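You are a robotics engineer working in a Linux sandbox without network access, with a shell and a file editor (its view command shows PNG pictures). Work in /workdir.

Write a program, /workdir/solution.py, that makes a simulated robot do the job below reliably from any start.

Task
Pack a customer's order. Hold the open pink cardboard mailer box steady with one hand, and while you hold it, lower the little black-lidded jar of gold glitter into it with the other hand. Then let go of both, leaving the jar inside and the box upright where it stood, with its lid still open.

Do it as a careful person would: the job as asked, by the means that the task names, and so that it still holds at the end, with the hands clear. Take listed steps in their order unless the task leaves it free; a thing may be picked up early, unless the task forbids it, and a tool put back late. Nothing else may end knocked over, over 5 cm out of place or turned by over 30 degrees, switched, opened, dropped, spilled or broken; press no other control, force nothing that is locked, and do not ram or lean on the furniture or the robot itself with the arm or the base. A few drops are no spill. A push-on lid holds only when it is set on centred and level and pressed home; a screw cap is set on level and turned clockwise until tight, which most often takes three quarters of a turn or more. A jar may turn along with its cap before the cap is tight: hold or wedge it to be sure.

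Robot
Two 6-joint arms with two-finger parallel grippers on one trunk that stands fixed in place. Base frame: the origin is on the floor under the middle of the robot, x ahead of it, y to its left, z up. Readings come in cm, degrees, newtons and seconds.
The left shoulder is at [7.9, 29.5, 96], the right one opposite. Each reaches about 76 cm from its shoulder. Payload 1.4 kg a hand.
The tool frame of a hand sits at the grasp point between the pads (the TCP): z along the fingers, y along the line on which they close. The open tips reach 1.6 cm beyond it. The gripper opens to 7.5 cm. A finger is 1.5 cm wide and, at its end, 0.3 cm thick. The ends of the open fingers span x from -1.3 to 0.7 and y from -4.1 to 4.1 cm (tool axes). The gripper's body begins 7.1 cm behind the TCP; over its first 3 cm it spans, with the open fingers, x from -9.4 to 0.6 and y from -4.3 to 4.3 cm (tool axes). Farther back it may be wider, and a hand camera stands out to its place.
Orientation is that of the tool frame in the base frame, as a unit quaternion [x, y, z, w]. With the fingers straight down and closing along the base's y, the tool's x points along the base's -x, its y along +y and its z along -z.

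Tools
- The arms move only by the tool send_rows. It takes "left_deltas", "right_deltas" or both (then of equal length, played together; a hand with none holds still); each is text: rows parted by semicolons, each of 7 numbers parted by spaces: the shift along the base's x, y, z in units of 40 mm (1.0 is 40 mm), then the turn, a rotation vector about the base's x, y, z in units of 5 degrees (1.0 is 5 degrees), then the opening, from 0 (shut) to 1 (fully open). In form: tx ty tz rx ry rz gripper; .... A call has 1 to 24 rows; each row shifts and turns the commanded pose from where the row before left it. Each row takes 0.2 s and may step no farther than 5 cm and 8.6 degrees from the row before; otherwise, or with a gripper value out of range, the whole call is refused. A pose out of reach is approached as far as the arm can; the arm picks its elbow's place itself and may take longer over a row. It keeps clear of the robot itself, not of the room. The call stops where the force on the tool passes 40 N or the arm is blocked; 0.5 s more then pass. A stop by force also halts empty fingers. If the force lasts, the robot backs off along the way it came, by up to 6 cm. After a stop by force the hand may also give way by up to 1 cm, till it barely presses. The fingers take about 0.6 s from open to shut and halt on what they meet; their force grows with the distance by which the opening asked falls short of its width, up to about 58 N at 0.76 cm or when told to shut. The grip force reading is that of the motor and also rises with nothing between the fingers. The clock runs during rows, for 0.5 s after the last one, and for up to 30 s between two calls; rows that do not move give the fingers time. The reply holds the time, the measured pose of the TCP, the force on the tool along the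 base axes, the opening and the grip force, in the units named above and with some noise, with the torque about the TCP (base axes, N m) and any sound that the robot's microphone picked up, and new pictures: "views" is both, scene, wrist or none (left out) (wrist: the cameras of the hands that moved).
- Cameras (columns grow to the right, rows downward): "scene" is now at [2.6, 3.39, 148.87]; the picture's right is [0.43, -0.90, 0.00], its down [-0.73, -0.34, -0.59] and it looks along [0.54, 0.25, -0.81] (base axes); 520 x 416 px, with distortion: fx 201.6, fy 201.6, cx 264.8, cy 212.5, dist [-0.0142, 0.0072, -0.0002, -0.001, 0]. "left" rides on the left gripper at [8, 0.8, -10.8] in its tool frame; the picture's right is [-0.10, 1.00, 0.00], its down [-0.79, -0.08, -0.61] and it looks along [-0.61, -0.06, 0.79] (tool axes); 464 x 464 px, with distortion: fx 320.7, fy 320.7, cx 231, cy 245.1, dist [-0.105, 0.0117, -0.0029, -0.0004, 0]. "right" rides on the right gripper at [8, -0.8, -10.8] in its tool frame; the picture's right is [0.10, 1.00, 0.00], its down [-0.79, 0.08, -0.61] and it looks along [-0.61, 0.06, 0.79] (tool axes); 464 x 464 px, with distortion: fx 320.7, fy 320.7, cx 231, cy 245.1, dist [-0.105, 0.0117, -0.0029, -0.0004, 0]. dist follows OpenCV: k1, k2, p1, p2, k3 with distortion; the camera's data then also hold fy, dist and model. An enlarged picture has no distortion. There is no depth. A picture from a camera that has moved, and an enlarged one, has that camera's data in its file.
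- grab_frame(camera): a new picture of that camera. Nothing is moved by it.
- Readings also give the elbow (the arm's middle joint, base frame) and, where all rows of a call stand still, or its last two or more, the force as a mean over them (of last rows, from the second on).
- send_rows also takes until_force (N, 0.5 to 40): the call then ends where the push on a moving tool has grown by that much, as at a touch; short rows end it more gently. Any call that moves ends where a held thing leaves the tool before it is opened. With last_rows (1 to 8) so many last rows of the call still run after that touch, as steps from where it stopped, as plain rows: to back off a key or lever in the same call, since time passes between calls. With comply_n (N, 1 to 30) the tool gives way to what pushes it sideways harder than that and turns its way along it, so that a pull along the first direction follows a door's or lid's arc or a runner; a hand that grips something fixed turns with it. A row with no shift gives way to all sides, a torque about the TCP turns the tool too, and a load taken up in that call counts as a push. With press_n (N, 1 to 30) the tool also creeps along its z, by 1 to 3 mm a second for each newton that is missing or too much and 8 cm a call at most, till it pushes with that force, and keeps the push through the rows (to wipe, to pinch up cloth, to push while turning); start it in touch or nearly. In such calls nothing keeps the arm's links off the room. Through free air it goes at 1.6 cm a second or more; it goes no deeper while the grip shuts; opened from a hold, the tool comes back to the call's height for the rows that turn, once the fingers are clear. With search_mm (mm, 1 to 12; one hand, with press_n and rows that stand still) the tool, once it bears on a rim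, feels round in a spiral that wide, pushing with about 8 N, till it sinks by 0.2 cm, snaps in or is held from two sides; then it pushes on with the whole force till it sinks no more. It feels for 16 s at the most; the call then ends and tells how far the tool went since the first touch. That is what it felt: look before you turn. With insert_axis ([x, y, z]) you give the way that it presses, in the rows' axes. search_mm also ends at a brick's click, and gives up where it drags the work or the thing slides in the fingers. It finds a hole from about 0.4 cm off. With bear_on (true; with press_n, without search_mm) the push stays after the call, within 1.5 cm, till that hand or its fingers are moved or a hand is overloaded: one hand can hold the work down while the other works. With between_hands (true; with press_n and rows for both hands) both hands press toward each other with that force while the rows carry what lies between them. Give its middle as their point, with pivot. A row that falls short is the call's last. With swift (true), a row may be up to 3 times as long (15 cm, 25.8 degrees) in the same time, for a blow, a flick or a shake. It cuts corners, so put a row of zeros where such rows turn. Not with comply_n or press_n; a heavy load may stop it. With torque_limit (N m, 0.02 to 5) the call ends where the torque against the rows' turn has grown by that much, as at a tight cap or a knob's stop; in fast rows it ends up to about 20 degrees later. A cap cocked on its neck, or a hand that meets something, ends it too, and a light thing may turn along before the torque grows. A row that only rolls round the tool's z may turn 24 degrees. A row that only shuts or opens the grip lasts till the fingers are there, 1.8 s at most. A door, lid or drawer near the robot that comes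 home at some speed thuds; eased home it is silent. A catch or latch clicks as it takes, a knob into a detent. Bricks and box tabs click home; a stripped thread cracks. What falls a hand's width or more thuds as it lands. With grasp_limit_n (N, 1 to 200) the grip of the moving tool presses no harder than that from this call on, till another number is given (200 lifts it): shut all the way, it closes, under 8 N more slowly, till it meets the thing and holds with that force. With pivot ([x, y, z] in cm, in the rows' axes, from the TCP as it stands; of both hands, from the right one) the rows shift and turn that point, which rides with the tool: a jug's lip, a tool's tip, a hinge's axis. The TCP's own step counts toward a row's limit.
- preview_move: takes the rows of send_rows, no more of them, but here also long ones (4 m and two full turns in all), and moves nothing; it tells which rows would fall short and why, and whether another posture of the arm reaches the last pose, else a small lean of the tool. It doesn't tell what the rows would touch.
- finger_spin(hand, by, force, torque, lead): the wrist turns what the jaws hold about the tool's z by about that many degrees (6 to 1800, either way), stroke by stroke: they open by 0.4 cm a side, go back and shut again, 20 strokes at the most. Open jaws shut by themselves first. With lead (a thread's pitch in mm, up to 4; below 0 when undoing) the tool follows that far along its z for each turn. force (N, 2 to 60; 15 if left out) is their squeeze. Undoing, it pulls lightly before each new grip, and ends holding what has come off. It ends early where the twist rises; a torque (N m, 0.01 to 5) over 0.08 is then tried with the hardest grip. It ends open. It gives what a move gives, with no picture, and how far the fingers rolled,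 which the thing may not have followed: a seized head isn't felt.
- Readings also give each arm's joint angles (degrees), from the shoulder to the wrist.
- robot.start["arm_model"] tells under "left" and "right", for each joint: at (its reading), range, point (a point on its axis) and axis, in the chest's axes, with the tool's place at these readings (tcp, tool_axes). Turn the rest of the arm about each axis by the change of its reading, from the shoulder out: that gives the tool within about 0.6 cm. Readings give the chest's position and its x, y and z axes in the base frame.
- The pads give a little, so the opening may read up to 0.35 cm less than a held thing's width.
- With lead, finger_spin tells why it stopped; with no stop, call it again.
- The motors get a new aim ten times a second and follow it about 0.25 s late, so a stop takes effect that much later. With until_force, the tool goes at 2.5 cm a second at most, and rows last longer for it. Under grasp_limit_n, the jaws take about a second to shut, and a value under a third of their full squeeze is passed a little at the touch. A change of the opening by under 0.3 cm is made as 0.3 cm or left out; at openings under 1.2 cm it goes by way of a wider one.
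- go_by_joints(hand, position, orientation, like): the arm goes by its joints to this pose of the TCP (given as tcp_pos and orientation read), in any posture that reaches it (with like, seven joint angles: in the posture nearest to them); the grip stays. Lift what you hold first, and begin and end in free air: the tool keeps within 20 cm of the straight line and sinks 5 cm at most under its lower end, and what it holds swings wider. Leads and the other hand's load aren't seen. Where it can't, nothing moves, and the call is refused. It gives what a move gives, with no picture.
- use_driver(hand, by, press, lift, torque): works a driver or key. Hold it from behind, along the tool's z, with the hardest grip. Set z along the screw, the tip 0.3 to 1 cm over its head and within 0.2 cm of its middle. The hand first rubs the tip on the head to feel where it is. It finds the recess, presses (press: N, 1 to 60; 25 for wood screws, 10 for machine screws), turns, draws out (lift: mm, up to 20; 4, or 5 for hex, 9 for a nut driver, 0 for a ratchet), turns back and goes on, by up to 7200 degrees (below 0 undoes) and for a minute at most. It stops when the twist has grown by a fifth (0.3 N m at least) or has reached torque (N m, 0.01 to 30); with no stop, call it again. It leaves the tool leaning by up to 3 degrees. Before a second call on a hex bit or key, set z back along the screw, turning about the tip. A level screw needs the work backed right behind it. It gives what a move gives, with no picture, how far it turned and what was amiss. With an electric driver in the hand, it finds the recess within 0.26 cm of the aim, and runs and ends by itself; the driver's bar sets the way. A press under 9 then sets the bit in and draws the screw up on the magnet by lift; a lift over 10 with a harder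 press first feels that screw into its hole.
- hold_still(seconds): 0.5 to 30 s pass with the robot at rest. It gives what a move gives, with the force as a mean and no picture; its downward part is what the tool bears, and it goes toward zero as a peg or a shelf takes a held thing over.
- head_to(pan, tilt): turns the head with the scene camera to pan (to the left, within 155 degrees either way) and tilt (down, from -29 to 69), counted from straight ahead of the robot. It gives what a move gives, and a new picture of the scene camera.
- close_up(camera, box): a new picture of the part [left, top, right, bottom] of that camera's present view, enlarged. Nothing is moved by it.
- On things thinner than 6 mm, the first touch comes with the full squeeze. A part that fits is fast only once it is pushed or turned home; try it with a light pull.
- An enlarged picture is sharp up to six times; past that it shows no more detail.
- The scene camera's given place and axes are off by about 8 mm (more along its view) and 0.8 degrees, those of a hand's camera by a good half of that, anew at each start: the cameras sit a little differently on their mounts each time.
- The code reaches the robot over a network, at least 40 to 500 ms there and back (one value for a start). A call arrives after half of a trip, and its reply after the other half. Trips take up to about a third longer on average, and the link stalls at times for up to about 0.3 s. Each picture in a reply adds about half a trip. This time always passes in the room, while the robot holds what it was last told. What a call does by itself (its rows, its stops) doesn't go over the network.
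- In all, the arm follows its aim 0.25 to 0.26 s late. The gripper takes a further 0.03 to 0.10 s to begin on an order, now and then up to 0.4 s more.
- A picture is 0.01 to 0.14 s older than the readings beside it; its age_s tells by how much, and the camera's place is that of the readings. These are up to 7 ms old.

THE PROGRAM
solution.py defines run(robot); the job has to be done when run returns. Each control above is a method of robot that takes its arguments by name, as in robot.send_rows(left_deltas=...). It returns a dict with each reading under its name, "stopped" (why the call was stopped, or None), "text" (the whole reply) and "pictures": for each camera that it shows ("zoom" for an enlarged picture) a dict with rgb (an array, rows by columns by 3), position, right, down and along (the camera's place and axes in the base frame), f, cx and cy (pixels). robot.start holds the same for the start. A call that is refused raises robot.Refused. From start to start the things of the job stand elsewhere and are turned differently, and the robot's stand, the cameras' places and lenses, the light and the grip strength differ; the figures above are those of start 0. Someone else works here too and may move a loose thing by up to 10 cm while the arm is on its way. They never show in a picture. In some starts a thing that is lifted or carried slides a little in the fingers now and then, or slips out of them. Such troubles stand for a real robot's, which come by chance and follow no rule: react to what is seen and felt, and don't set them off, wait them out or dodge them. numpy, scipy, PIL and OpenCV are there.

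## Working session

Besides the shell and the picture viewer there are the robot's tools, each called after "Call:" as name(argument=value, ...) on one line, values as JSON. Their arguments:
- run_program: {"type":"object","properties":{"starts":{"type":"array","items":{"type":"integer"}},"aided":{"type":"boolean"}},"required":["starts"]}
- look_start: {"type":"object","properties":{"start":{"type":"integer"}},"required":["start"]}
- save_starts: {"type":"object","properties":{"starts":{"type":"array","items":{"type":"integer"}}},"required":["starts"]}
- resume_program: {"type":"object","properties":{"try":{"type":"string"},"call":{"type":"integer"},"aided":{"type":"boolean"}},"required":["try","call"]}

Start 0 reads:
clock: 0.0
left_tcp_pos: [32.37, 22.46, 99.17]
left_orientation: [0.0, 1.0, -0.003, 0.0]
left_wrist_force: [0.0, 0.5, 0.5]
left_torque: [-0.03, -0.02, -0.02]
left_grip_width: 7.5
left_grasp_force: 0.0
left_joint angles: [13.6, 9.7, 0.0, 91.4, 78.8, 89.7, 13.6]
left_elbow: [12.32, 28.5, 121.99]
right_tcp_pos: [27.22, -2.96, 99.21]
right_orientation: [-0.001, 1.0, 0.003, 0.004]
right_wrist_force: [0.1, 0.8, 1.2]
right_torque: [0.01, 0.01, 0.0]
right_grip_width: 7.5
right_grasp_force: 0.1
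right_joint angles: [46.6, 22.1, 0.0, 75.2, 82.0, 90.0, 46.4]
right_elbow: [14.2, -21.3, 120.51]
chest position: [0.01, -0.01, 95.98]
chest axes: [[1.0, -0.0002, 0.0], [0.0002, 1.0, 0.0], [0.0, 0.0, 1.0]]
head pan, tilt: [25.2, 53.8]
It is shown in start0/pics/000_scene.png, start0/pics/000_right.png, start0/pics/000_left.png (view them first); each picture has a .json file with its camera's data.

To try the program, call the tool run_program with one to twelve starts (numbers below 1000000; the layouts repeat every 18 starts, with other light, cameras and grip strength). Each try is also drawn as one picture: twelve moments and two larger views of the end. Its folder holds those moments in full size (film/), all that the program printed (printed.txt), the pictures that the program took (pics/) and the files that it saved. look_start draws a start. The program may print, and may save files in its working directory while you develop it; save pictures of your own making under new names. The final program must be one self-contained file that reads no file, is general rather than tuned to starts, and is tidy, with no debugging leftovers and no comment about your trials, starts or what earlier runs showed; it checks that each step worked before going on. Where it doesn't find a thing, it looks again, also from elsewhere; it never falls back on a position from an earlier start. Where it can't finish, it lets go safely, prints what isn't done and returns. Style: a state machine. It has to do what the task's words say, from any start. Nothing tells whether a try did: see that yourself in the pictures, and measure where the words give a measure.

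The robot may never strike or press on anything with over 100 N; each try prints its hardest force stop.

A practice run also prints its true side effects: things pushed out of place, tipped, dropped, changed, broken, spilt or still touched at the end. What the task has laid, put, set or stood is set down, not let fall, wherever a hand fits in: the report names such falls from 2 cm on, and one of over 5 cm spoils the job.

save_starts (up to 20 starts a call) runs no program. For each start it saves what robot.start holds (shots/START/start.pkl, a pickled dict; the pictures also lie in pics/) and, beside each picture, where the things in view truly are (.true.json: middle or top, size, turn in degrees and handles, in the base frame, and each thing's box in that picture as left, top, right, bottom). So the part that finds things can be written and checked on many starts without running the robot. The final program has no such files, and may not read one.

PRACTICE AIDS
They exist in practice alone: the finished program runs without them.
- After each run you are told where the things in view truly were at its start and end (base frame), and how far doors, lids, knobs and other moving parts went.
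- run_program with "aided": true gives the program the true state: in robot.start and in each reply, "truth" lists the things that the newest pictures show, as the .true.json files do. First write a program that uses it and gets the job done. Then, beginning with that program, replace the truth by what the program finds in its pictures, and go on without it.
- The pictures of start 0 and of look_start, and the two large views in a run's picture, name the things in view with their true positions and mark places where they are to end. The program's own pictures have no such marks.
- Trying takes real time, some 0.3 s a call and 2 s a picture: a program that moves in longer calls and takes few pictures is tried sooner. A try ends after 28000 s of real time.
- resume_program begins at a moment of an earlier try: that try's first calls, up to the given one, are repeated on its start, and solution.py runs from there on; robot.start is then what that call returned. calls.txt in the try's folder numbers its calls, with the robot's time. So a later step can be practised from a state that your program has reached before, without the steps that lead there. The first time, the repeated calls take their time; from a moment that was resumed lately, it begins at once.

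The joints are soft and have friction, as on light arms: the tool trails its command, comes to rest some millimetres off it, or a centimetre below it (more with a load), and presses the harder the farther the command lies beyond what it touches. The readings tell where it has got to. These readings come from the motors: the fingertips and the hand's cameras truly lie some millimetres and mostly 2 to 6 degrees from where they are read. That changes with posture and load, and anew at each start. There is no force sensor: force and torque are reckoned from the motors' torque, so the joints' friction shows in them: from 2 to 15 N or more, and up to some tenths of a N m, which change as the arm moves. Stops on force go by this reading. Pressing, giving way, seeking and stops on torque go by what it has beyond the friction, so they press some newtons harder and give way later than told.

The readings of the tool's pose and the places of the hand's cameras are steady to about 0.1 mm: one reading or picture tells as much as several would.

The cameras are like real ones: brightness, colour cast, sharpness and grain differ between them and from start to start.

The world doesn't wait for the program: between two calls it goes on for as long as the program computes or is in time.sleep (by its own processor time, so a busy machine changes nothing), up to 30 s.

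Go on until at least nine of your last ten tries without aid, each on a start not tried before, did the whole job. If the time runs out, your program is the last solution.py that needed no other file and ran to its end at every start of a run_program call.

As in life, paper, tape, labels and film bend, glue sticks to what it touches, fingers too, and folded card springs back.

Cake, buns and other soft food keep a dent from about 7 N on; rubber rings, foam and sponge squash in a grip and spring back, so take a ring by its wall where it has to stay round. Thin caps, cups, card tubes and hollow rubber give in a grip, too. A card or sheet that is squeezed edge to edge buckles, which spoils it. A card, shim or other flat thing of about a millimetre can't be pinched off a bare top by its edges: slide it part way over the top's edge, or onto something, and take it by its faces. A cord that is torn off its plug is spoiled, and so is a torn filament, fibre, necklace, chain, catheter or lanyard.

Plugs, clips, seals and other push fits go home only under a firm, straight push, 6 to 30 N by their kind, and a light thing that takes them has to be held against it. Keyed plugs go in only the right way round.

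```bash
cd /workdir; ls -laR . | head -50; cat start0/pics/*.json; nproc; free -g; python3 -c "import cv2, scipy, numpy; print(cv2.__version__, scipy.__version__, numpy.__version__)"; pip list 2>/dev/null
```

```text
.:
total 16
drwxr-xr-x  4 agent agent 4096 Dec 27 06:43 .
drwxr-xr-x 22 root  root  4096 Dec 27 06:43 ..
drwxr-xr-x  2 agent agent 4096 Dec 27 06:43 pics
drwxr-xr-x  3 agent agent 4096 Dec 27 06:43 start0

./pics:
total 8
drwxr-xr-x 2 agent agent 4096 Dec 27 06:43 .
drwxr-xr-x 4 agent agent 4096 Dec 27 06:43 ..

./start0:
total 12
drwxr-xr-x 3 agent agent 4096 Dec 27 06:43 .
drwxr-xr-x 4 agent agent 4096 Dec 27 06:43 ..
drwxr-xr-x 2 agent agent 4096 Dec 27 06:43 pics

./start0/pics:
total 868
drwxr-xr-x 2 agent agent   4096 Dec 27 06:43 .
drwxr-xr-x 3 agent agent   4096 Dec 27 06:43 ..
-rw-r--r-- 1 agent agent    276 Jan  1  1970 000_left.json
-rw-r--r-- 1 agent agent 257366 Jan  1  1970 000_left.png
-rw-r--r-- 1 agent agent    269 Jan  1  1970 000_right.json
-rw-r--r-- 1 agent agent 285794 Jan  1  1970 000_right.png
-rw-r--r-- 1 agent agent    271 Jan  1  1970 000_scene.json
-rw-r--r-- 1 agent agent 321840 Jan  1  1970 000_scene.png
{"position": [24.34, 23.23, 109.9], "right": [0.0974, 0.9953, -0.0063], "down": [0.7868, -0.0732, 0.6127], "along": [0.6093, -0.0646, -0.7903], "f": 320.7, "cx": 231.0, "cy": 245.1, "fy": 320.7, "dist": [-0.105, 0.0117, -0.0029, -0.0004, 0], "model": "radial", "age_s": 0.043}{"position": [19.2, -3.8, 109.84], "right": [-0.1, 0.9949, 0.0064], "down": [0.7828, 0.0746, 0.6178], "along": [0.6142, 0.0668, -0.7864], "f": 320.7, "cx": 231.0, "cy": 245.1, "fy": 320.7, "dist": [-0.105, 0.0117, -0.0029, -0.0004, 0], "model": "radial", "age_s": 0.03}{"position": [2.6, 3.39, 148.87], "right": [0.4258, -0.9048, 0.0], "down": [-0.7297, -0.3434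, -0.5912], "along": [0.535, 0.2518, -0.8065], "f": 201.6, "cx": 264.8, "cy": 212.5, "fy": 201.6, "dist": [-0.0142, 0.0072, -0.0002, -0.001, 0], "model": "radial", "age_s": 0.021}2
               total        used        free      shared  buff/cache   available
Mem:               3           0           3           0           0           3
Swap:              0           0           0
4.12.0 1.16.1 2.3.5
```

View /workdir/start0/pics/000_scene.png

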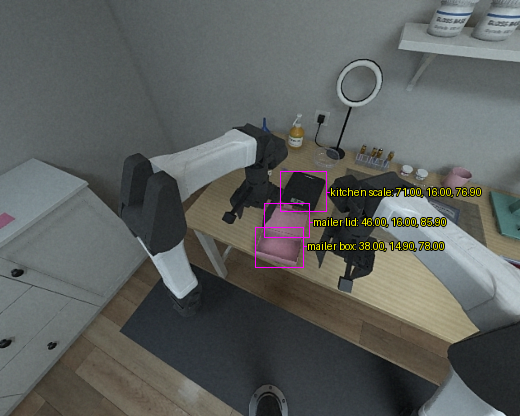

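View /workdir/start0/pics/000_right.png

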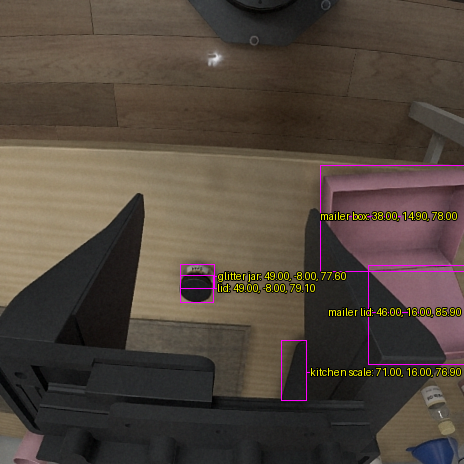

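View /workdir/start0/pics/000_left.png

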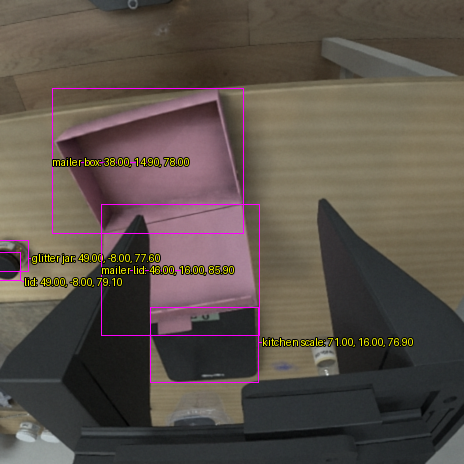

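Call:
save_starts(starts=[0,1,2,3,4,5,6,7,8,9,10,11,12,13,14,15,16,17])

```text
shots/0: start.pkl, pics/000_scene.true.json, pics/000_right.true.json, pics/000_left.true.json
shots/1: start.pkl, pics/000_scene.true.json, pics/000_right.true.json, pics/000_left.true.json
shots/2: start.pkl, pics/000_scene.true.json, pics/000_right.true.json, pics/000_left.true.json
shots/3: start.pkl, pics/000_scene.true.json, pics/000_right.true.json, pics/000_left.true.json
shots/4: start.pkl, pics/000_scene.true.json, pics/000_right.true.json, pics/000_left.true.json
shots/5: start.pkl, pics/000_scene.true.json, pics/000_right.true.json, pics/000_left.true.json
shots/6: start.pkl, pics/000_scene.true.json, pics/000_right.true.json, pics/000_left.true.json
shots/7: start.pkl, pics/000_scene.true.json, pics/000_right.true.json, pics/000_left.true.json
shots/8: start.pkl, pics/000_scene.true.json, pics/000_right.true.json, pics/000_left.true.json
shots/9: start.pkl, pics/000_scene.true.json, pics/000_right.true.json, pics/000_left.true.json
shots/10: start.pkl, pics/000_scene.true.json, pics/000_right.true.json, pics/000_left.true.json
shots/11: start.pkl, pics/000_scene.true.json, pics/000_right.true.json, pics/000_left.true.json
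shots/12: start.pkl, pics/000_scene.true.json, pics/000_right.true.json, pics/000_left.true.json
shots/13: start.pkl, pics/000_scene.true.json, pics/000_right.true.json, pics/000_left.true.json
shots/14: start.pkl, pics/000_scene.true.json, pics/000_right.true.json, pics/000_left.true.json
shots/15: start.pkl, pics/000_scene.true.json, pics/000_right.true.json, pics/000_left.true.json
shots/16: start.pkl, pics/000_scene.true.json, pics/000_right.true.json, pics/000_left.true.json
shots/17: start.pkl, pics/000_scene.true.json, pics/000_right.true.json, pics/000_left.true.json
```

```bash
cd /workdir; ls shots/0 shots/0/pics; cat shots/0/pics/*.true.json; echo; python3 -c "
import pickle
d=pickle.load(open('shots/0/start.pkl','rb'))
for k,v in d.items():
    if k=='pictures':
        for c,p in v.items():
            print(c,{a:(b if a!='rgb' else b.shape) for a,b in p.items()})
    else: print(k,repr(v))
"
```

```text
shots/0:
pics
start.pkl

shots/0/pics:
000_left.json
000_left.png
000_left.true.json
000_right.json
000_right.png
000_right.true.json
000_scene.json
000_scene.png
000_scene.true.json
{"time_s": 0.0, "things": [{"name": "mailer box", "centre": [38.0, 14.9, 78.0], "size": [11.0, 16.1, 4.0], "yaw": -172.0, "tilt": 0, "foot_top_z": [76.0, 80.0], "box": [52, 88, 243, 233]}, {"name": "glitter jar", "centre": [49.0, -8.0, 77.6], "size": [4.2, 4.2, 3.2], "yaw": -90.0, "tilt": 0, "foot_top_z": [76.0, 79.2], "box": [-10, 240, 28, 271]}, {"name": "mailer lid", "centre": [46.0, 16.0, 85.9], "handles": [[48.4, 16.4, 90.8]], "moves": "turns", "axis": [-0.14, 0.99, 0.0], "pivot": [43.4, 15.7, 80.1], "now": 115.0, "shut_open": [0.0, 115.0], "box": [101, 204, 259, 335]}, {"name": "lid", "centre": [49.0, -8.0, 79.1], "size": [4.2, 4.2, 0.8], "yaw": -90.0, "tilt": 0, "foot_top_z":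 [78.7, 79.5], "box": [-15, 252, 20, 280]}, {"name": "kitchen scale", "centre": [71.0, 16.0, 76.9], "size": [17.0, 22.0, 1.8], "yaw": -90.0, "tilt": 0, "foot_top_z": [76.0, 77.8], "box": [150, 307, 258, 382]}]}{"time_s": 0.0, "things": [{"name": "mailer box", "centre": [38.0, 14.9, 78.0], "size": [11.0, 16.1, 4.0], "yaw": -172.0, "tilt": 0, "foot_top_z": [76.0, 80.0], "box": [320, 165, 481, 271]}, {"name": "glitter jar", "centre": [49.0, -8.0, 77.6], "size": [4.2, 4.2, 3.2], "yaw": -90.0, "tilt": 0, "foot_top_z": [76.0, 79.2], "box": [180, 264, 214, 288]}, {"name": "mailer lid", "centre": [46.0, 16.0, 85.9], "handles": [[48.4, 16.4, 90.8]], "moves": "turns", "axis": [-0.14, 0.99, 0.0], "pivot": [43.4, 15.7, 80.1], "now": 115.0, "shut_open": [0.0, 115.0], "box": [368, 265, 491, 364]}, {"name": "lid", "centre": [49.0, -8.0, 79.1], "size": [4.2, 4.2, 0.8], "yaw": -90.0, "tilt": 0, "foot_top_z": [78.7, 79.5], "box": [180, 275, 213, 302]}, {"name": "kitchen scale", "centre": [71.0, 16.0, 76.9], "size": [17.0, 22.0, 1.8], "yaw": -90.0, "tilt": 0, "foot_top_z": [76.0, 77.8], "box": [281, 340, 306, 400]}]}{"time_s": 0.0, "things": [{"name": "mailer box", "centre": [38.0, 14.9, 78.0], "size": [11.0, 16.1, 4.0], "yaw": -172.0, "tilt": 0, "foot_top_z": [76.0, 80.0], "box": [255, 227, 303, 267]}, {"name": "glitter jar", "centre": [49.0, -8.0, 77.6], "size": [4.2, 4.2, 3.2], "yaw": -90.0, "tilt": 0, "foot_top_z": [76.0, 79.2]}, {"name": "mailer lid", "centre": [46.0, 16.0, 85.9], "handles": [[48.4, 16.4, 90.8]], "moves": "turns", "axis": [-0.14, 0.99, 0.0], "pivot": [43.4, 15.7, 80.1], "now": 115.0, "shut_open": [0.0, 115.0], "box": [264, 203, 309, 237]}, {"name": "lid", "centre": [49.0, -8.0, 79.1], "size": [4.2, 4.2, 0.8], "yaw": -90.0, "tilt": 0, "foot_top_z": [78.7, 79.5]}, {"name":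 "kitchen scale", "centre": [71.0, 16.0, 76.9], "size": [17.0, 22.0, 1.8], "yaw": -90.0, "tilt": 0, "foot_top_z": [76.0, 77.8], "box": [280, 171, 326, 211]}]}
stopped None
text 'clock: 0.0\nleft_tcp_pos: [32.37, 22.46, 99.17]\nleft_orientation: [0.0, 1.0, -0.003, 0.0]\nleft_wrist_force: [0.0, 0.5, 0.5]\nleft_torque: [-0.03, -0.02, -0.02]\nleft_grip_width: 7.5\nleft_grasp_force: 0.0\nleft_joint angles: [13.6, 9.7, 0.0, 91.4, 78.8, 89.7, 13.6]\nleft_elbow: [12.32, 28.5, 121.99]\nright_tcp_pos: [27.22, -2.96, 99.21]\nright_orientation: [-0.001, 1.0, 0.003, 0.004]\nright_wrist_force: [0.1, 0.8, 1.2]\nright_torque: [0.01, 0.01, 0.0]\nright_grip_width: 7.5\nright_grasp_force: 0.1\nright_joint angles: [46.6, 22.1, 0.0, 75.2, 82.0, 90.0, 46.4]\nright_elbow: [14.2, -21.3, 120.51]\nchest position: [0.01, -0.01, 95.98]\nchest axes: [[1.0, -0.0002, 0.0], [0.0002, 1.0, 0.0], [0.0, 0.0, 1.0]]\nhead pan, tilt: [25.2, 53.8]'
clock 0.0
left_tcp_pos [32.37, 22.46, 99.17]
left_orientation [0.0, 1.0, -0.003, 0.0]
left_wrist_force [0.0, 0.5, 0.5]
left_torque [-0.03, -0.02, -0.02]
left_grip_width 7.5
left_grasp_force 0.0
left_joint angles [13.6, 9.7, 0.0, 91.4, 78.8, 89.7, 13.6]
left_elbow [12.32, 28.5, 121.99]
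right_tcp_pos [27.22, -2.96, 99.21]
right_orientation [-0.001, 1.0, 0.003, 0.004]
right_wrist_force [0.1, 0.8, 1.2]
right_torque [0.01, 0.01, 0.0]
right_grip_width 7.5
right_grasp_force 0.1
right_joint angles [46.6, 22.1, 0.0, 75.2, 82.0, 90.0, 46.4]
right_elbow [14.2, -21.3, 120.51]
chest position [0.01, -0.01, 95.98]
chest axes [[1.0, -0.0002, 0.0], [0.0002, 1.0, 0.0], [0.0, 0.0, 1.0]]
head pan, tilt [25.2, 53.8]
scene {'position': array([  2.6 ,   3.39, 148.87]), 'right': array([ 0.4258, -0.9048,  0.    ]), 'down': array([-0.7297, -0.3434, -0.5912]), 'along': array([ 0.535 ,  0.2518, -0.8065]), 'f': 201.6, 'cx': 264.8, 'cy': 212.5, 'fy': 201.6, 'dist': array([-0.0142,  0.0072, -0.0002, -0.001 ,  0.    ]), 'model': 'radial', 'age_s': 0.021, 'rgb': (416, 520, 3)}
right {'position': array([ 19.2 ,  -3.8 , 109.84]), 'right': array([-0.1   ,  0.9949,  0.0064]), 'down': array([0.7828, 0.0746, 0.6178]), 'along': array([ 0.6142,  0.0668, -0.7864]), 'f': 320.7, 'cx': 231.0, 'cy': 245.1, 'fy': 320.7, 'dist': array([-0.105 ,  0.0117, -0.0029, -0.0004,  0.    ]), 'model': 'radial', 'age_s': 0.03, 'rgb': (464, 464, 3)}
left {'position': array([ 24.34,  23.23, 109.9 ]), 'right': array([ 0.0974,  0.9953, -0.0063]), 'down': array([ 0.7868, -0.0732,  0.6127]), 'along': array([ 0.6093, -0.0646, -0.7903]), 'f': 320.7, 'cx': 231.0, 'cy': 245.1, 'fy': 320.7, 'dist': array([-0.105 ,  0.0117, -0.0029, -0.0004,  0.    ]), 'model': 'radial', 'age_s': 0.043, 'rgb': (464, 464, 3)}
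arm_model {'left': {'at': [13.6, 9.66, 0.0, 91.45, 78.8, 89.67, 13.58], 'range': [[-148.0, 173.0], [-88.0, 118.0], [0.0, 0.0], [2.0, 175.0], [-88.0, 88.0], [2.0, 178.0], [-118.0, 118.0]], 'point': [[6.0, 30.0, -4.09], [7.94, 29.53, 0.0], [7.94, 29.53, 0.0], [12.25, 28.49, 26.03], [36.74, 22.56, 27.19], [40.59, 21.63, 19.8], [36.75, 22.54, 16.26]], 'axis': [[0.0, 0.0, -1.0], [0.2351, 0.972, 0.0], [0.0, 0.0, 0.0], [0.2351, 0.972, 0.0], [0.2351, 0.972, 0.0], [0.972, -0.2351, 0.0016], [-0.0002, 0.006, 1.0]], 'slides': [False, False, False, False, False, False, False], 'tcp': [32.36, 22.46, 3.16], 'tool_axes': [[-1.0, 0.0003, -0.0002], [0.0003, 1.0, -0.006], [0.0002, -0.006, -1.0]]}, 'right': {'at': [46.56, 22.14, 0.0, 75.24, 82.04, 89.98, 46.44], 'range': [[-148.0, 173.0], [-88.0, 118.0], [0.0, 0.0], [2.0, 175.0], [-88.0, 88.0], [2.0, 178.0], [-118.0, 118.0]], 'point': [[6.0, -30.0, -4.09], [7.37, -28.55, 0.0], [7.37, -28.55, 0.0], [14.21, -21.32, 24.45], [31.45, -3.12, 27.26], [34.22, -0.2, 19.9], [31.53, -3.04, 16.33]], 'axis': [[0.0, 0.0, 1.0], [-0.7261, 0.6876, 0.0], [0.0, 0.0, 0.0], [-0.7261, 0.6876, 0.0], [-0.7261, 0.6876, 0.0], [-0.6875, -0.7261, -0.0102], [0.0067, 0.0076, -0.9999]], 'slides': [False, False, False, False, False, False, False], 'tcp': [27.22, -2.95, 3.2], 'tool_axes': [[-1.0, -0.002, -0.0067], [-0.0021, 1.0, 0.0076], [0.0067, 0.0076, -0.9999]]}}
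```

```bash
cd /workdir; python3 -c "
import pickle,json,glob
import numpy as np
from PIL import Image
for s in range(18):
    d=pickle.load(open(f'shots/{s}/start.pkl','rb'))
    T={}
    for c in ['scene','left','right']:
        t=json.load(open(f'shots/{s}/pics/000_{c}.true.json'))
        for o in (t if isinstance(t,list) else t.get('things',t)):
            T.setdefault(o['name'],o)
    print(s,d['left_tcp_pos'],d['right_tcp_pos'],d.get('head pan, tilt'), d['chest position'])
    for n,o in T.items(): print('    ',{k:v for k,v in o.items() if k!='box'})
"
```

```text
0 [32.37, 22.46, 99.17] [27.22, -2.96, 99.21] [25.2, 53.8] [0.01, -0.01, 95.98]
     {'name': 'mailer box', 'centre': [38.0, 14.9, 78.0], 'size': [11.0, 16.1, 4.0], 'yaw': -172.0, 'tilt': 0, 'foot_top_z': [76.0, 80.0]}
     {'name': 'glitter jar', 'centre': [49.0, -8.0, 77.6], 'size': [4.2, 4.2, 3.2], 'yaw': -90.0, 'tilt': 0, 'foot_top_z': [76.0, 79.2]}
     {'name': 'mailer lid', 'centre': [46.0, 16.0, 85.9], 'handles': [[48.4, 16.4, 90.8]], 'moves': 'turns', 'axis': [-0.14, 0.99, 0.0], 'pivot': [43.4, 15.7, 80.1], 'now': 115.0, 'shut_open': [0.0, 115.0]}
     {'name': 'lid', 'centre': [49.0, -8.0, 79.1], 'size': [4.2, 4.2, 0.8], 'yaw': -90.0, 'tilt': 0, 'foot_top_z': [78.7, 79.5]}
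     {'name': 'kitchen scale', 'centre': [71.0, 16.0, 76.9], 'size': [17.0, 22.0, 1.8], 'yaw': -90.0, 'tilt': 0, 'foot_top_z': [76.0, 77.8]}
1 [24.02, 48.19, 103.22] [26.6, -5.62, 99.19] [-4.2, 56.8] [-0.02, 0.01, 96.01]
     {'name': 'mailer box', 'centre': [45.9, 10.2, 78.0], 'size': [11.0, 16.1, 4.0], 'yaw': 145.0, 'tilt': 0, 'foot_top_z': [76.0, 80.0]}
     {'name': 'glitter jar', 'centre': [54.0, -8.0, 77.6], 'size': [4.2, 4.2, 3.2], 'yaw': -90.0, 'tilt': 0, 'foot_top_z': [76.0, 79.2]}
     {'name': 'mailer lid', 'centre': [52.5, 5.6, 85.9], 'handles': [[54.6, 4.2, 90.8]], 'moves': 'turns', 'axis': [0.57, 0.82, 0.0], 'pivot': [50.4, 7.1, 80.1], 'now': 115.0, 'shut_open': [0.0, 115.0]}
     {'name': 'lid', 'centre': [54.0, -8.0, 79.1], 'size': [4.2, 4.2, 0.8], 'yaw': -90.0, 'tilt': 0, 'foot_top_z': [78.7, 79.5]}
2 [32.42, 22.58, 99.14] [26.82, -4.48, 99.15] [19.4, 67.6] [-0.0, -0.01, 95.98]
     {'name': 'mailer box', 'centre': [42.2, 13.4, 78.0], 'size': [11.0, 16.1, 4.0], 'yaw': -113.0, 'tilt': 0, 'foot_top_z': [76.0, 80.0]}
     {'name': 'glitter jar', 'centre': [49.0, -8.0, 77.6], 'size': [4.2, 4.2, 3.2], 'yaw': -90.0, 'tilt': 0, 'foot_top_z': [76.0, 79.2]}
     {'name': 'mailer lid', 'centre': [45.3, 20.8, 85.9], 'handles': [[46.3, 23.1, 90.8]], 'moves': 'turns', 'axis': [-0.92, 0.39, 0.0], 'pivot': [44.3, 18.5, 80.1], 'now': 115.0, 'shut_open': [0.0, 115.0]}
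     {'name': 'lid', 'centre': [49.0, -8.0, 79.1], 'size': [4.2, 4.2, 0.8], 'yaw': -90.0, 'tilt': 0, 'foot_top_z': [78.7, 79.5]}
     {'name': 'kitchen scale tare button', 'centre': [62.4, 10.5, 77.9], 'handles': [[62.4, 10.5, 78.1]], 'moves': 'slides', 'axis': [0.0, 0.0, -1.0], 'now': -0.0, 'shut_open': [0.0, 0.2]}
     {'name': 'kitchen scale', 'centre': [71.0, 16.0, 76.9], 'size': [17.0, 22.0, 1.8], 'yaw': -90.0, 'tilt': 0, 'foot_top_z': [76.0, 77.8]}
3 [28.56, 17.43, 99.1] [26.12, -8.14, 99.16] [16.5, 57.5] [-0.02, 0.02, 96.01]
     {'name': 'mailer box', 'centre': [50.6, 14.1, 78.0], 'size': [11.0, 16.1, 4.0], 'yaw': -56.0, 'tilt': 0, 'foot_top_z': [76.0, 80.0]}
     {'name': 'glitter jar', 'centre': [59.0, -13.0, 77.6], 'size': [4.2, 4.2, 3.2], 'yaw': -90.0, 'tilt': 0, 'foot_top_z': [76.0, 79.2]}
     {'name': 'mailer lid', 'centre': [46.0, 20.8, 85.9], 'handles': [[44.7, 22.8, 90.8]], 'moves': 'turns', 'axis': [-0.83, -0.56, 0.0], 'pivot': [47.5, 18.6, 80.1], 'now': 115.0, 'shut_open': [0.0, 115.0]}
     {'name': 'lid', 'centre': [59.0, -13.0, 79.1], 'size': [4.2, 4.2, 0.8], 'yaw': -90.0, 'tilt': 0, 'foot_top_z': [78.7, 79.5]}
4 [30.54, 24.45, 99.0] [26.53, -6.8, 99.14] [4.7, 62.5] [-0.0, -0.0, 95.99]
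     {'name': 'mailer box', 'centre': [44.6, 13.9, 78.0], 'size': [11.0, 16.1, 4.0], 'yaw': 21.0, 'tilt': 0, 'foot_top_z': [76.0, 80.0]}
     {'name': 'glitter jar', 'centre': [54.0, -8.0, 77.6], 'size': [4.2, 4.2, 3.2], 'yaw': -90.0, 'tilt': 0, 'foot_top_z': [76.0, 79.2]}
     {'name': 'mailer lid', 'centre': [37.0, 11.0, 85.9], 'handles': [[34.8, 10.2, 90.8]], 'moves': 'turns', 'axis': [0.35, -0.94, 0.0], 'pivot': [39.5, 11.9, 80.1], 'now': 115.0, 'shut_open': [0.0, 115.0]}
     {'name': 'lid', 'centre': [54.0, -8.0, 79.1], 'size': [4.2, 4.2, 0.8], 'yaw': -90.0, 'tilt': 0, 'foot_top_z': [78.7, 79.5]}
     {'name': 'kitchen scale tare button', 'centre': [67.4, 10.5, 77.9], 'handles': [[67.4, 10.5, 78.1]], 'moves': 'slides', 'axis': [0.0, 0.0, -1.0], 'now': -0.0, 'shut_open': [0.0, 0.2]}
5 [32.69, 22.33, 99.18] [26.47, -6.49, 99.07] [4.2, 61.8] [-0.0, 0.01, 95.98]
     {'name': 'mailer box', 'centre': [43.2, 10.8, 78.0], 'size': [11.0, 16.1, 4.0], 'yaw': 171.0, 'tilt': 0, 'foot_top_z': [76.0, 80.0]}
     {'name': 'glitter jar', 'centre': [54.0, -3.0, 77.6], 'size': [4.2, 4.2, 3.2], 'yaw': -90.0, 'tilt': 0, 'foot_top_z': [76.0, 79.2]}
     {'name': 'mailer lid', 'centre': [51.2, 9.6, 85.9], 'handles': [[53.6, 9.2, 90.8]], 'moves': 'turns', 'axis': [0.15, 0.99, 0.0], 'pivot': [48.6, 10.0, 80.1], 'now': 115.0, 'shut_open': [0.0, 115.0]}
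     {'name': 'lid', 'centre': [54.0, -3.0, 79.1], 'size': [4.2, 4.2, 0.8], 'yaw': -90.0, 'tilt': 0, 'foot_top_z': [78.7, 79.5]}
     {'name': 'kitchen scale tare button', 'centre': [67.4, 15.5, 77.9], 'handles': [[67.4, 15.5, 78.1]], 'moves': 'slides', 'axis': [0.0, 0.0, -1.0], 'now': -0.0, 'shut_open': [0.0, 0.2]}
6 [30.04, 25.29, 99.06] [26.66, -6.14, 99.13] [5.5, 63.0] [-0.01, 0.0, 95.99]
     {'name': 'mailer box', 'centre': [53.5, 20.2, 78.0], 'size': [11.0, 16.1, 4.0], 'yaw': 156.0, 'tilt': 0, 'foot_top_z': [76.0, 80.0]}
     {'name': 'glitter jar', 'centre': [54.0, -8.0, 77.6], 'size': [4.2, 4.2, 3.2], 'yaw': -90.0, 'tilt': 0, 'foot_top_z': [76.0, 79.2]}
     {'name': 'lid', 'centre': [54.0, -8.0, 79.1], 'size': [4.2, 4.2, 0.8], 'yaw': -90.0, 'tilt': 0, 'foot_top_z': [78.7, 79.5]}
     {'name': 'mailer lid', 'centre': [60.9, 16.9, 85.9], 'handles': [[63.1, 15.9, 90.8]], 'moves': 'turns', 'axis': [0.41, 0.91, 0.0], 'pivot': [58.5, 18.0, 80.1], 'now': 115.0, 'shut_open': [0.0, 115.0]}
7 [29.94, 14.37, 99.15] [31.45, -11.24, 99.09] [24.0, 58.6] [-0.01, -0.0, 95.99]
     {'name': 'mailer box', 'centre': [56.5, 11.5, 78.0], 'size': [11.0, 16.1, 4.0], 'yaw': -10.0, 'tilt': 0, 'foot_top_z': [76.0, 80.0]}
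     {'name': 'glitter jar', 'centre': [59.0, -8.0, 77.6], 'size': [4.2, 4.2, 3.2], 'yaw': -90.0, 'tilt': 0, 'foot_top_z': [76.0, 79.2]}
     {'name': 'mailer lid', 'centre': [48.5, 12.9, 85.9], 'handles': [[46.1, 13.3, 90.8]], 'moves': 'turns', 'axis': [-0.17, -0.99, 0.0], 'pivot': [51.1, 12.4, 80.1], 'now': 115.0, 'shut_open': [0.0, 115.0]}
     {'name': 'lid', 'centre': [59.0, -8.0, 79.1], 'size': [4.2, 4.2, 0.8], 'yaw': -90.0, 'tilt': 0, 'foot_top_z': [78.7, 79.5]}
8 [29.11, 16.11, 99.16] [26.02, -8.25, 99.16] [19.4, 51.8] [-0.02, -0.01, 95.98]
     {'name': 'mailer box', 'centre': [46.1, 9.7, 78.0], 'size': [11.0, 16.1, 4.0], 'yaw': 26.0, 'tilt': 0, 'foot_top_z': [76.0, 80.0]}
     {'name': 'glitter jar', 'centre': [54.0, -8.0, 77.6], 'size': [4.2, 4.2, 3.2], 'yaw': -90.0, 'tilt': 0, 'foot_top_z': [76.0, 79.2]}
     {'name': 'mailer lid', 'centre': [38.8, 6.2, 85.9], 'handles': [[36.6, 5.1, 90.8]], 'moves': 'turns', 'axis': [0.44, -0.9, 0.0], 'pivot': [41.2, 7.3, 80.1], 'now': 115.0, 'shut_open': [0.0, 115.0]}
     {'name': 'lid', 'centre': [54.0, -8.0, 79.1], 'size': [4.2, 4.2, 0.8], 'yaw': -90.0, 'tilt': 0, 'foot_top_z': [78.7, 79.5]}
     {'name': 'kitchen scale tare button', 'centre': [67.4, 10.5, 77.9], 'handles': [[67.4, 10.5, 78.1]], 'moves': 'slides', 'axis': [0.0, 0.0, -1.0], 'now': -0.0, 'shut_open': [0.0, 0.2]}
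9 [31.06, 11.88, 99.19] [31.07, -12.2, 99.16] [17.5, 67.8] [-0.02, -0.01, 96.01]
     {'name': 'mailer box', 'centre': [38.5, 7.2, 78.0], 'size': [11.0, 16.1, 4.0], 'yaw': -9.0, 'tilt': 0, 'foot_top_z': [76.0, 80.0]}
     {'name': 'glitter jar', 'centre': [49.0, -13.0, 77.6], 'size': [4.2, 4.2, 3.2], 'yaw': -90.0, 'tilt': 0, 'foot_top_z': [76.0, 79.2]}
     {'name': 'mailer lid', 'centre': [30.5, 8.5, 85.9], 'handles': [[28.1, 8.9, 90.8]], 'moves': 'turns', 'axis': [-0.16, -0.99, 0.0], 'pivot': [33.1, 8.1, 80.1], 'now': 115.0, 'shut_open': [0.0, 115.0]}
     {'name': 'lid', 'centre': [49.0, -13.0, 79.1], 'size': [4.2, 4.2, 0.8], 'yaw': -90.0, 'tilt': 0, 'foot_top_z': [78.7, 79.5]}
     {'name': 'kitchen scale tare button', 'centre': [62.4, 5.5, 77.9], 'handles': [[62.4, 5.5, 78.1]], 'moves': 'slides', 'axis': [0.0, 0.0, -1.0], 'now': -0.0, 'shut_open': [0.0, 0.2]}
10 [29.33, 15.72, 99.13] [26.19, -8.03, 101.79] [-15.4, 68.8] [0.0, 0.0, 96.0]
     {'name': 'mailer box', 'centre': [46.4, 9.8, 78.0], 'size': [11.0, 16.1, 4.0], 'yaw': -68.0, 'tilt': 0, 'foot_top_z': [76.0, 80.0]}
     {'name': 'glitter jar', 'centre': [54.0, -8.0, 77.6], 'size': [4.2, 4.2, 3.2], 'yaw': -90.0, 'tilt': 0, 'foot_top_z': [76.0, 79.2]}
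     {'name': 'mailer lid', 'centre': [43.4, 17.3, 85.9], 'handles': [[42.5, 19.6, 90.8]], 'moves': 'turns', 'axis': [-0.93, -0.37, 0.0], 'pivot': [44.4, 14.9, 80.1], 'now': 115.0, 'shut_open': [0.0, 115.0]}
     {'name': 'lid', 'centre': [54.0, -8.0, 79.1], 'size': [4.2, 4.2, 0.8], 'yaw': -90.0, 'tilt': 0, 'foot_top_z': [78.7, 79.5]}
     {'name': 'kitchen scale tare button', 'centre': [67.4, 10.5, 77.9], 'handles': [[67.4, 10.5, 78.1]], 'moves': 'slides', 'axis': [0.0, 0.0, -1.0], 'now': -0.0, 'shut_open': [0.0, 0.2]}
11 [28.56, 17.46, 99.1] [27.09, -2.83, 99.18] [3.6, 52.7] [-0.01, -0.0, 95.99]
     {'name': 'mailer box', 'centre': [48.1, 16.4, 78.0], 'size': [11.0, 16.1, 4.0], 'yaw': -140.0, 'tilt': 0, 'foot_top_z': [76.0, 80.0]}
     {'name': 'glitter jar', 'centre': [54.0, -3.0, 77.6], 'size': [4.2, 4.2, 3.2], 'yaw': -90.0, 'tilt': 0, 'foot_top_z': [76.0, 79.2]}
     {'name': 'mailer lid', 'centre': [54.3, 21.6, 85.9], 'handles': [[56.2, 23.2, 90.8]], 'moves': 'turns', 'axis': [-0.64, 0.77, 0.0], 'pivot': [52.3, 19.9, 80.1], 'now': 115.0, 'shut_open': [0.0, 115.0]}
     {'name': 'lid', 'centre': [54.0, -3.0, 79.1], 'size': [4.2, 4.2, 0.8], 'yaw': -90.0, 'tilt': 0, 'foot_top_z': [78.7, 79.5]}
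     {'name': 'kitchen scale tare button', 'centre': [67.4, 15.5, 77.9], 'handles': [[67.4, 15.5, 78.1]], 'moves': 'slides', 'axis': [0.0, 0.0, -1.0], 'now': -0.0, 'shut_open': [0.0, 0.2]}
12 [31.04, 11.96, 99.23] [25.8, -9.19, 101.39] [-11.7, 55.7] [0.01, 0.01, 95.99]
     {'name': 'mailer box', 'centre': [37.4, 3.3, 78.0], 'size': [11.0, 16.1, 4.0], 'yaw': 6.0, 'tilt': 0, 'foot_top_z': [76.0, 80.0]}
     {'name': 'glitter jar', 'centre': [49.0, -8.0, 77.6], 'size': [4.2, 4.2, 3.2], 'yaw': -90.0, 'tilt': 0, 'foot_top_z': [76.0, 79.2]}
     {'name': 'mailer lid', 'centre': [29.4, 2.5, 85.9], 'handles': [[26.9, 2.2, 90.8]], 'moves': 'turns', 'axis': [0.1, -0.99, 0.0], 'pivot': [31.9, 2.7, 80.1], 'now': 115.0, 'shut_open': [0.0, 115.0]}
     {'name': 'lid', 'centre': [49.0, -8.0, 79.1], 'size': [4.2, 4.2, 0.8], 'yaw': -90.0, 'tilt': 0, 'foot_top_z': [78.7, 79.5]}
     {'name': 'kitchen scale tare button', 'centre': [62.4, 10.5, 77.9], 'handles': [[62.4, 10.5, 78.1]], 'moves': 'slides', 'axis': [0.0, 0.0, -1.0], 'now': -0.0, 'shut_open': [0.0, 0.2]}
13 [28.21, 17.98, 101.64] [26.84, -5.48, 99.22] [15.5, 66.1] [-0.0, 0.01, 95.99]
     {'name': 'mailer box', 'centre': [45.6, 18.0, 78.0], 'size': [11.0, 16.1, 4.0], 'yaw': 171.0, 'tilt': 0, 'foot_top_z': [76.0, 80.0]}
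     {'name': 'glitter jar', 'centre': [49.0, -8.0, 77.6], 'size': [4.2, 4.2, 3.2], 'yaw': -90.0, 'tilt': 0, 'foot_top_z': [76.0, 79.2]}
     {'name': 'lid', 'centre': [49.0, -8.0, 79.1], 'size': [4.2, 4.2, 0.8], 'yaw': -90.0, 'tilt': 0, 'foot_top_z': [78.7, 79.5]}
     {'name': 'mailer lid', 'centre': [53.6, 16.7, 85.9], 'handles': [[56.0, 16.4, 90.8]], 'moves': 'turns', 'axis': [0.16, 0.99, 0.0], 'pivot': [51.0, 17.1, 80.1], 'now': 115.0, 'shut_open': [0.0, 115.0]}
     {'name': 'kitchen scale tare button', 'centre': [62.4, 10.5, 77.9], 'handles': [[62.4, 10.5, 78.1]], 'moves': 'slides', 'axis': [0.0, 0.0, -1.0], 'now': -0.0, 'shut_open': [0.0, 0.2]}
14 [31.46, 23.68, 99.12] [26.66, -6.25, 99.16] [27.0, 58.8] [-0.0, -0.01, 95.99]
     {'name': 'mailer box', 'centre': [55.1, 12.1, 78.0], 'size': [11.0, 16.1, 4.0], 'yaw': -174.0, 'tilt': 0, 'foot_top_z': [76.0, 80.0]}
     {'name': 'glitter jar', 'centre': [54.0, -3.0, 77.6], 'size': [4.2, 4.2, 3.2], 'yaw': -90.0, 'tilt': 0, 'foot_top_z': [76.0, 79.2]}
     {'name': 'lid', 'centre': [54.0, -3.0, 79.1], 'size': [4.2, 4.2, 0.8], 'yaw': -90.0, 'tilt': 0, 'foot_top_z': [78.7, 79.5]}
     {'name': 'mailer lid', 'centre': [63.1, 12.9, 85.9], 'handles': [[65.6, 13.2, 90.8]], 'moves': 'turns', 'axis': [-0.1, 0.99, 0.0], 'pivot': [60.6, 12.6, 80.1], 'now': 115.0, 'shut_open': [0.0, 115.0]}
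15 [28.99, 16.46, 99.14] [31.41, -11.26, 99.21] [4.3, 49.1] [-0.01, -0.01, 95.99]
     {'name': 'mailer box', 'centre': [47.5, 8.5, 78.0], 'size': [11.0, 16.1, 4.0], 'yaw': -100.0, 'tilt': 0, 'foot_top_z': [76.0, 80.0]}
     {'name': 'glitter jar', 'centre': [49.0, -8.0, 77.6], 'size': [4.2, 4.2, 3.2], 'yaw': -90.0, 'tilt': 0, 'foot_top_z': [76.0, 79.2]}
     {'name': 'mailer lid', 'centre': [48.8, 16.5, 85.9], 'handles': [[49.3, 18.9, 90.8]], 'moves': 'turns', 'axis': [-0.99, 0.17, 0.0], 'pivot': [48.4, 13.9, 80.1], 'now': 115.0, 'shut_open': [0.0, 115.0]}
     {'name': 'lid', 'centre': [49.0, -8.0, 79.1], 'size': [4.2, 4.2, 0.8], 'yaw': -90.0, 'tilt': 0, 'foot_top_z': [78.7, 79.5]}
     {'name': 'kitchen scale tare button', 'centre': [62.4, 10.5, 77.9], 'handles': [[62.4, 10.5, 78.1]], 'moves': 'slides', 'axis': [0.0, 0.0, -1.0], 'now': -0.0, 'shut_open': [0.0, 0.2]}
     {'name': 'plastic spoon', 'centre': [71.3, -21.9, 80.5], 'size': [14.2, 2.4, 1.2], 'yaw': -137.0, 'tilt': 32, 'foot_top_z': [76.2, 84.8]}
16 [27.31, 1.38, 99.22] [28.12, -34.44, 101.23] [-41.0, 56.1] [-0.0, 0.01, 96.01]
     {'name': 'mailer box', 'centre': [45.5, -10.7, 78.0], 'size': [11.0, 16.1, 4.0], 'yaw': -33.0, 'tilt': 0, 'foot_top_z': [76.0, 80.0]}
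     {'name': 'glitter jar', 'centre': [32.5, -36.8, 77.6], 'size': [4.2, 4.2, 3.2], 'yaw': -135.0, 'tilt': 0, 'foot_top_z': [76.0, 79.2]}
     {'name': 'mailer lid', 'centre': [38.8, -6.3, 85.9], 'handles': [[36.8, -5.0, 90.8]], 'moves': 'turns', 'axis': [-0.55, -0.83, 0.0], 'pivot': [40.9, -7.7, 80.1], 'now': 115.0, 'shut_open': [0.0, 115.0]}
     {'name': 'lid', 'centre': [32.5, -36.8, 79.1], 'size': [4.2, 4.2, 0.8], 'yaw': -135.0, 'tilt': 0, 'foot_top_z': [78.7, 79.5]}
     {'name': 'kitchen scale tare button', 'centre': [55.1, -33.2, 77.9], 'handles': [[55.1, -33.2, 78.1]], 'moves': 'slides', 'axis': [0.0, 0.0, -1.0], 'now': -0.0, 'shut_open': [0.0, 0.2]}
     {'name': 'plastic spoon', 'centre': [38.5, -62.3, 80.5], 'size': [14.2, 2.4, 1.2], 'yaw': 178.0, 'tilt': 32, 'foot_top_z': [76.2, 84.8]}
     {'name': 'mixing tub', 'centre': [36.1, -64.4, 79.9], 'size': [14.0, 15.1, 6.8], 'yaw': -121.0, 'tilt': 0, 'foot_top_z': [76.5, 83.4]}
     {'name': 'kitchen scale', 'centre': [65.1, -35.4, 76.9], 'size': [17.0, 22.0, 1.8], 'yaw': -135.0, 'tilt': 0, 'foot_top_z': [76.0, 77.8]}
17 [30.69, 25.09, 102.81] [26.8, -6.65, 99.48] [7.1, 63.7] [0.01, -0.01, 96.0]
     {'name': 'mailer box', 'centre': [48.9, 17.3, 78.0], 'size': [11.0, 16.1, 4.0], 'yaw': -20.0, 'tilt': 0, 'foot_top_z': [76.0, 80.0]}
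     {'name': 'glitter jar', 'centre': [54.0, -13.0, 77.6], 'size': [4.2, 4.2, 3.2], 'yaw': -90.0, 'tilt': 0, 'foot_top_z': [76.0, 79.2]}
     {'name': 'mailer lid', 'centre': [41.3, 20.1, 85.9], 'handles': [[39.0, 20.9, 90.8]], 'moves': 'turns', 'axis': [-0.34, -0.94, 0.0], 'pivot': [43.7, 19.2, 80.1], 'now': 115.0, 'shut_open': [0.0, 115.0]}
     {'name': 'lid', 'centre': [54.0, -13.0, 79.1], 'size': [4.2, 4.2, 0.8], 'yaw': -90.0, 'tilt': 0, 'foot_top_z': [78.7, 79.5]}
```

```bash
cd /workdir; mkdir -p tmp; python3 -c "
import pickle
import numpy as np, cv2
for g in range(3):
    rows=[]
    for r in range(2):
        ims=[]
        for c in range(3):
            s=g*6+r*3+c
            d=pickle.load(open(f'shots/{s}/start.pkl','rb'))
            im=d['pictures']['scene']['rgb'][:,:,::-1].copy()
            cv2.putText(im,str(s),(5,25),0,0.9,(0,255,255),2)
            ims.append(im)
        rows.append(np.hstack(ims))
    cv2.imwrite(f'tmp/scene{g}.png',np.vstack(rows))
"
```

```text
(no output)
```

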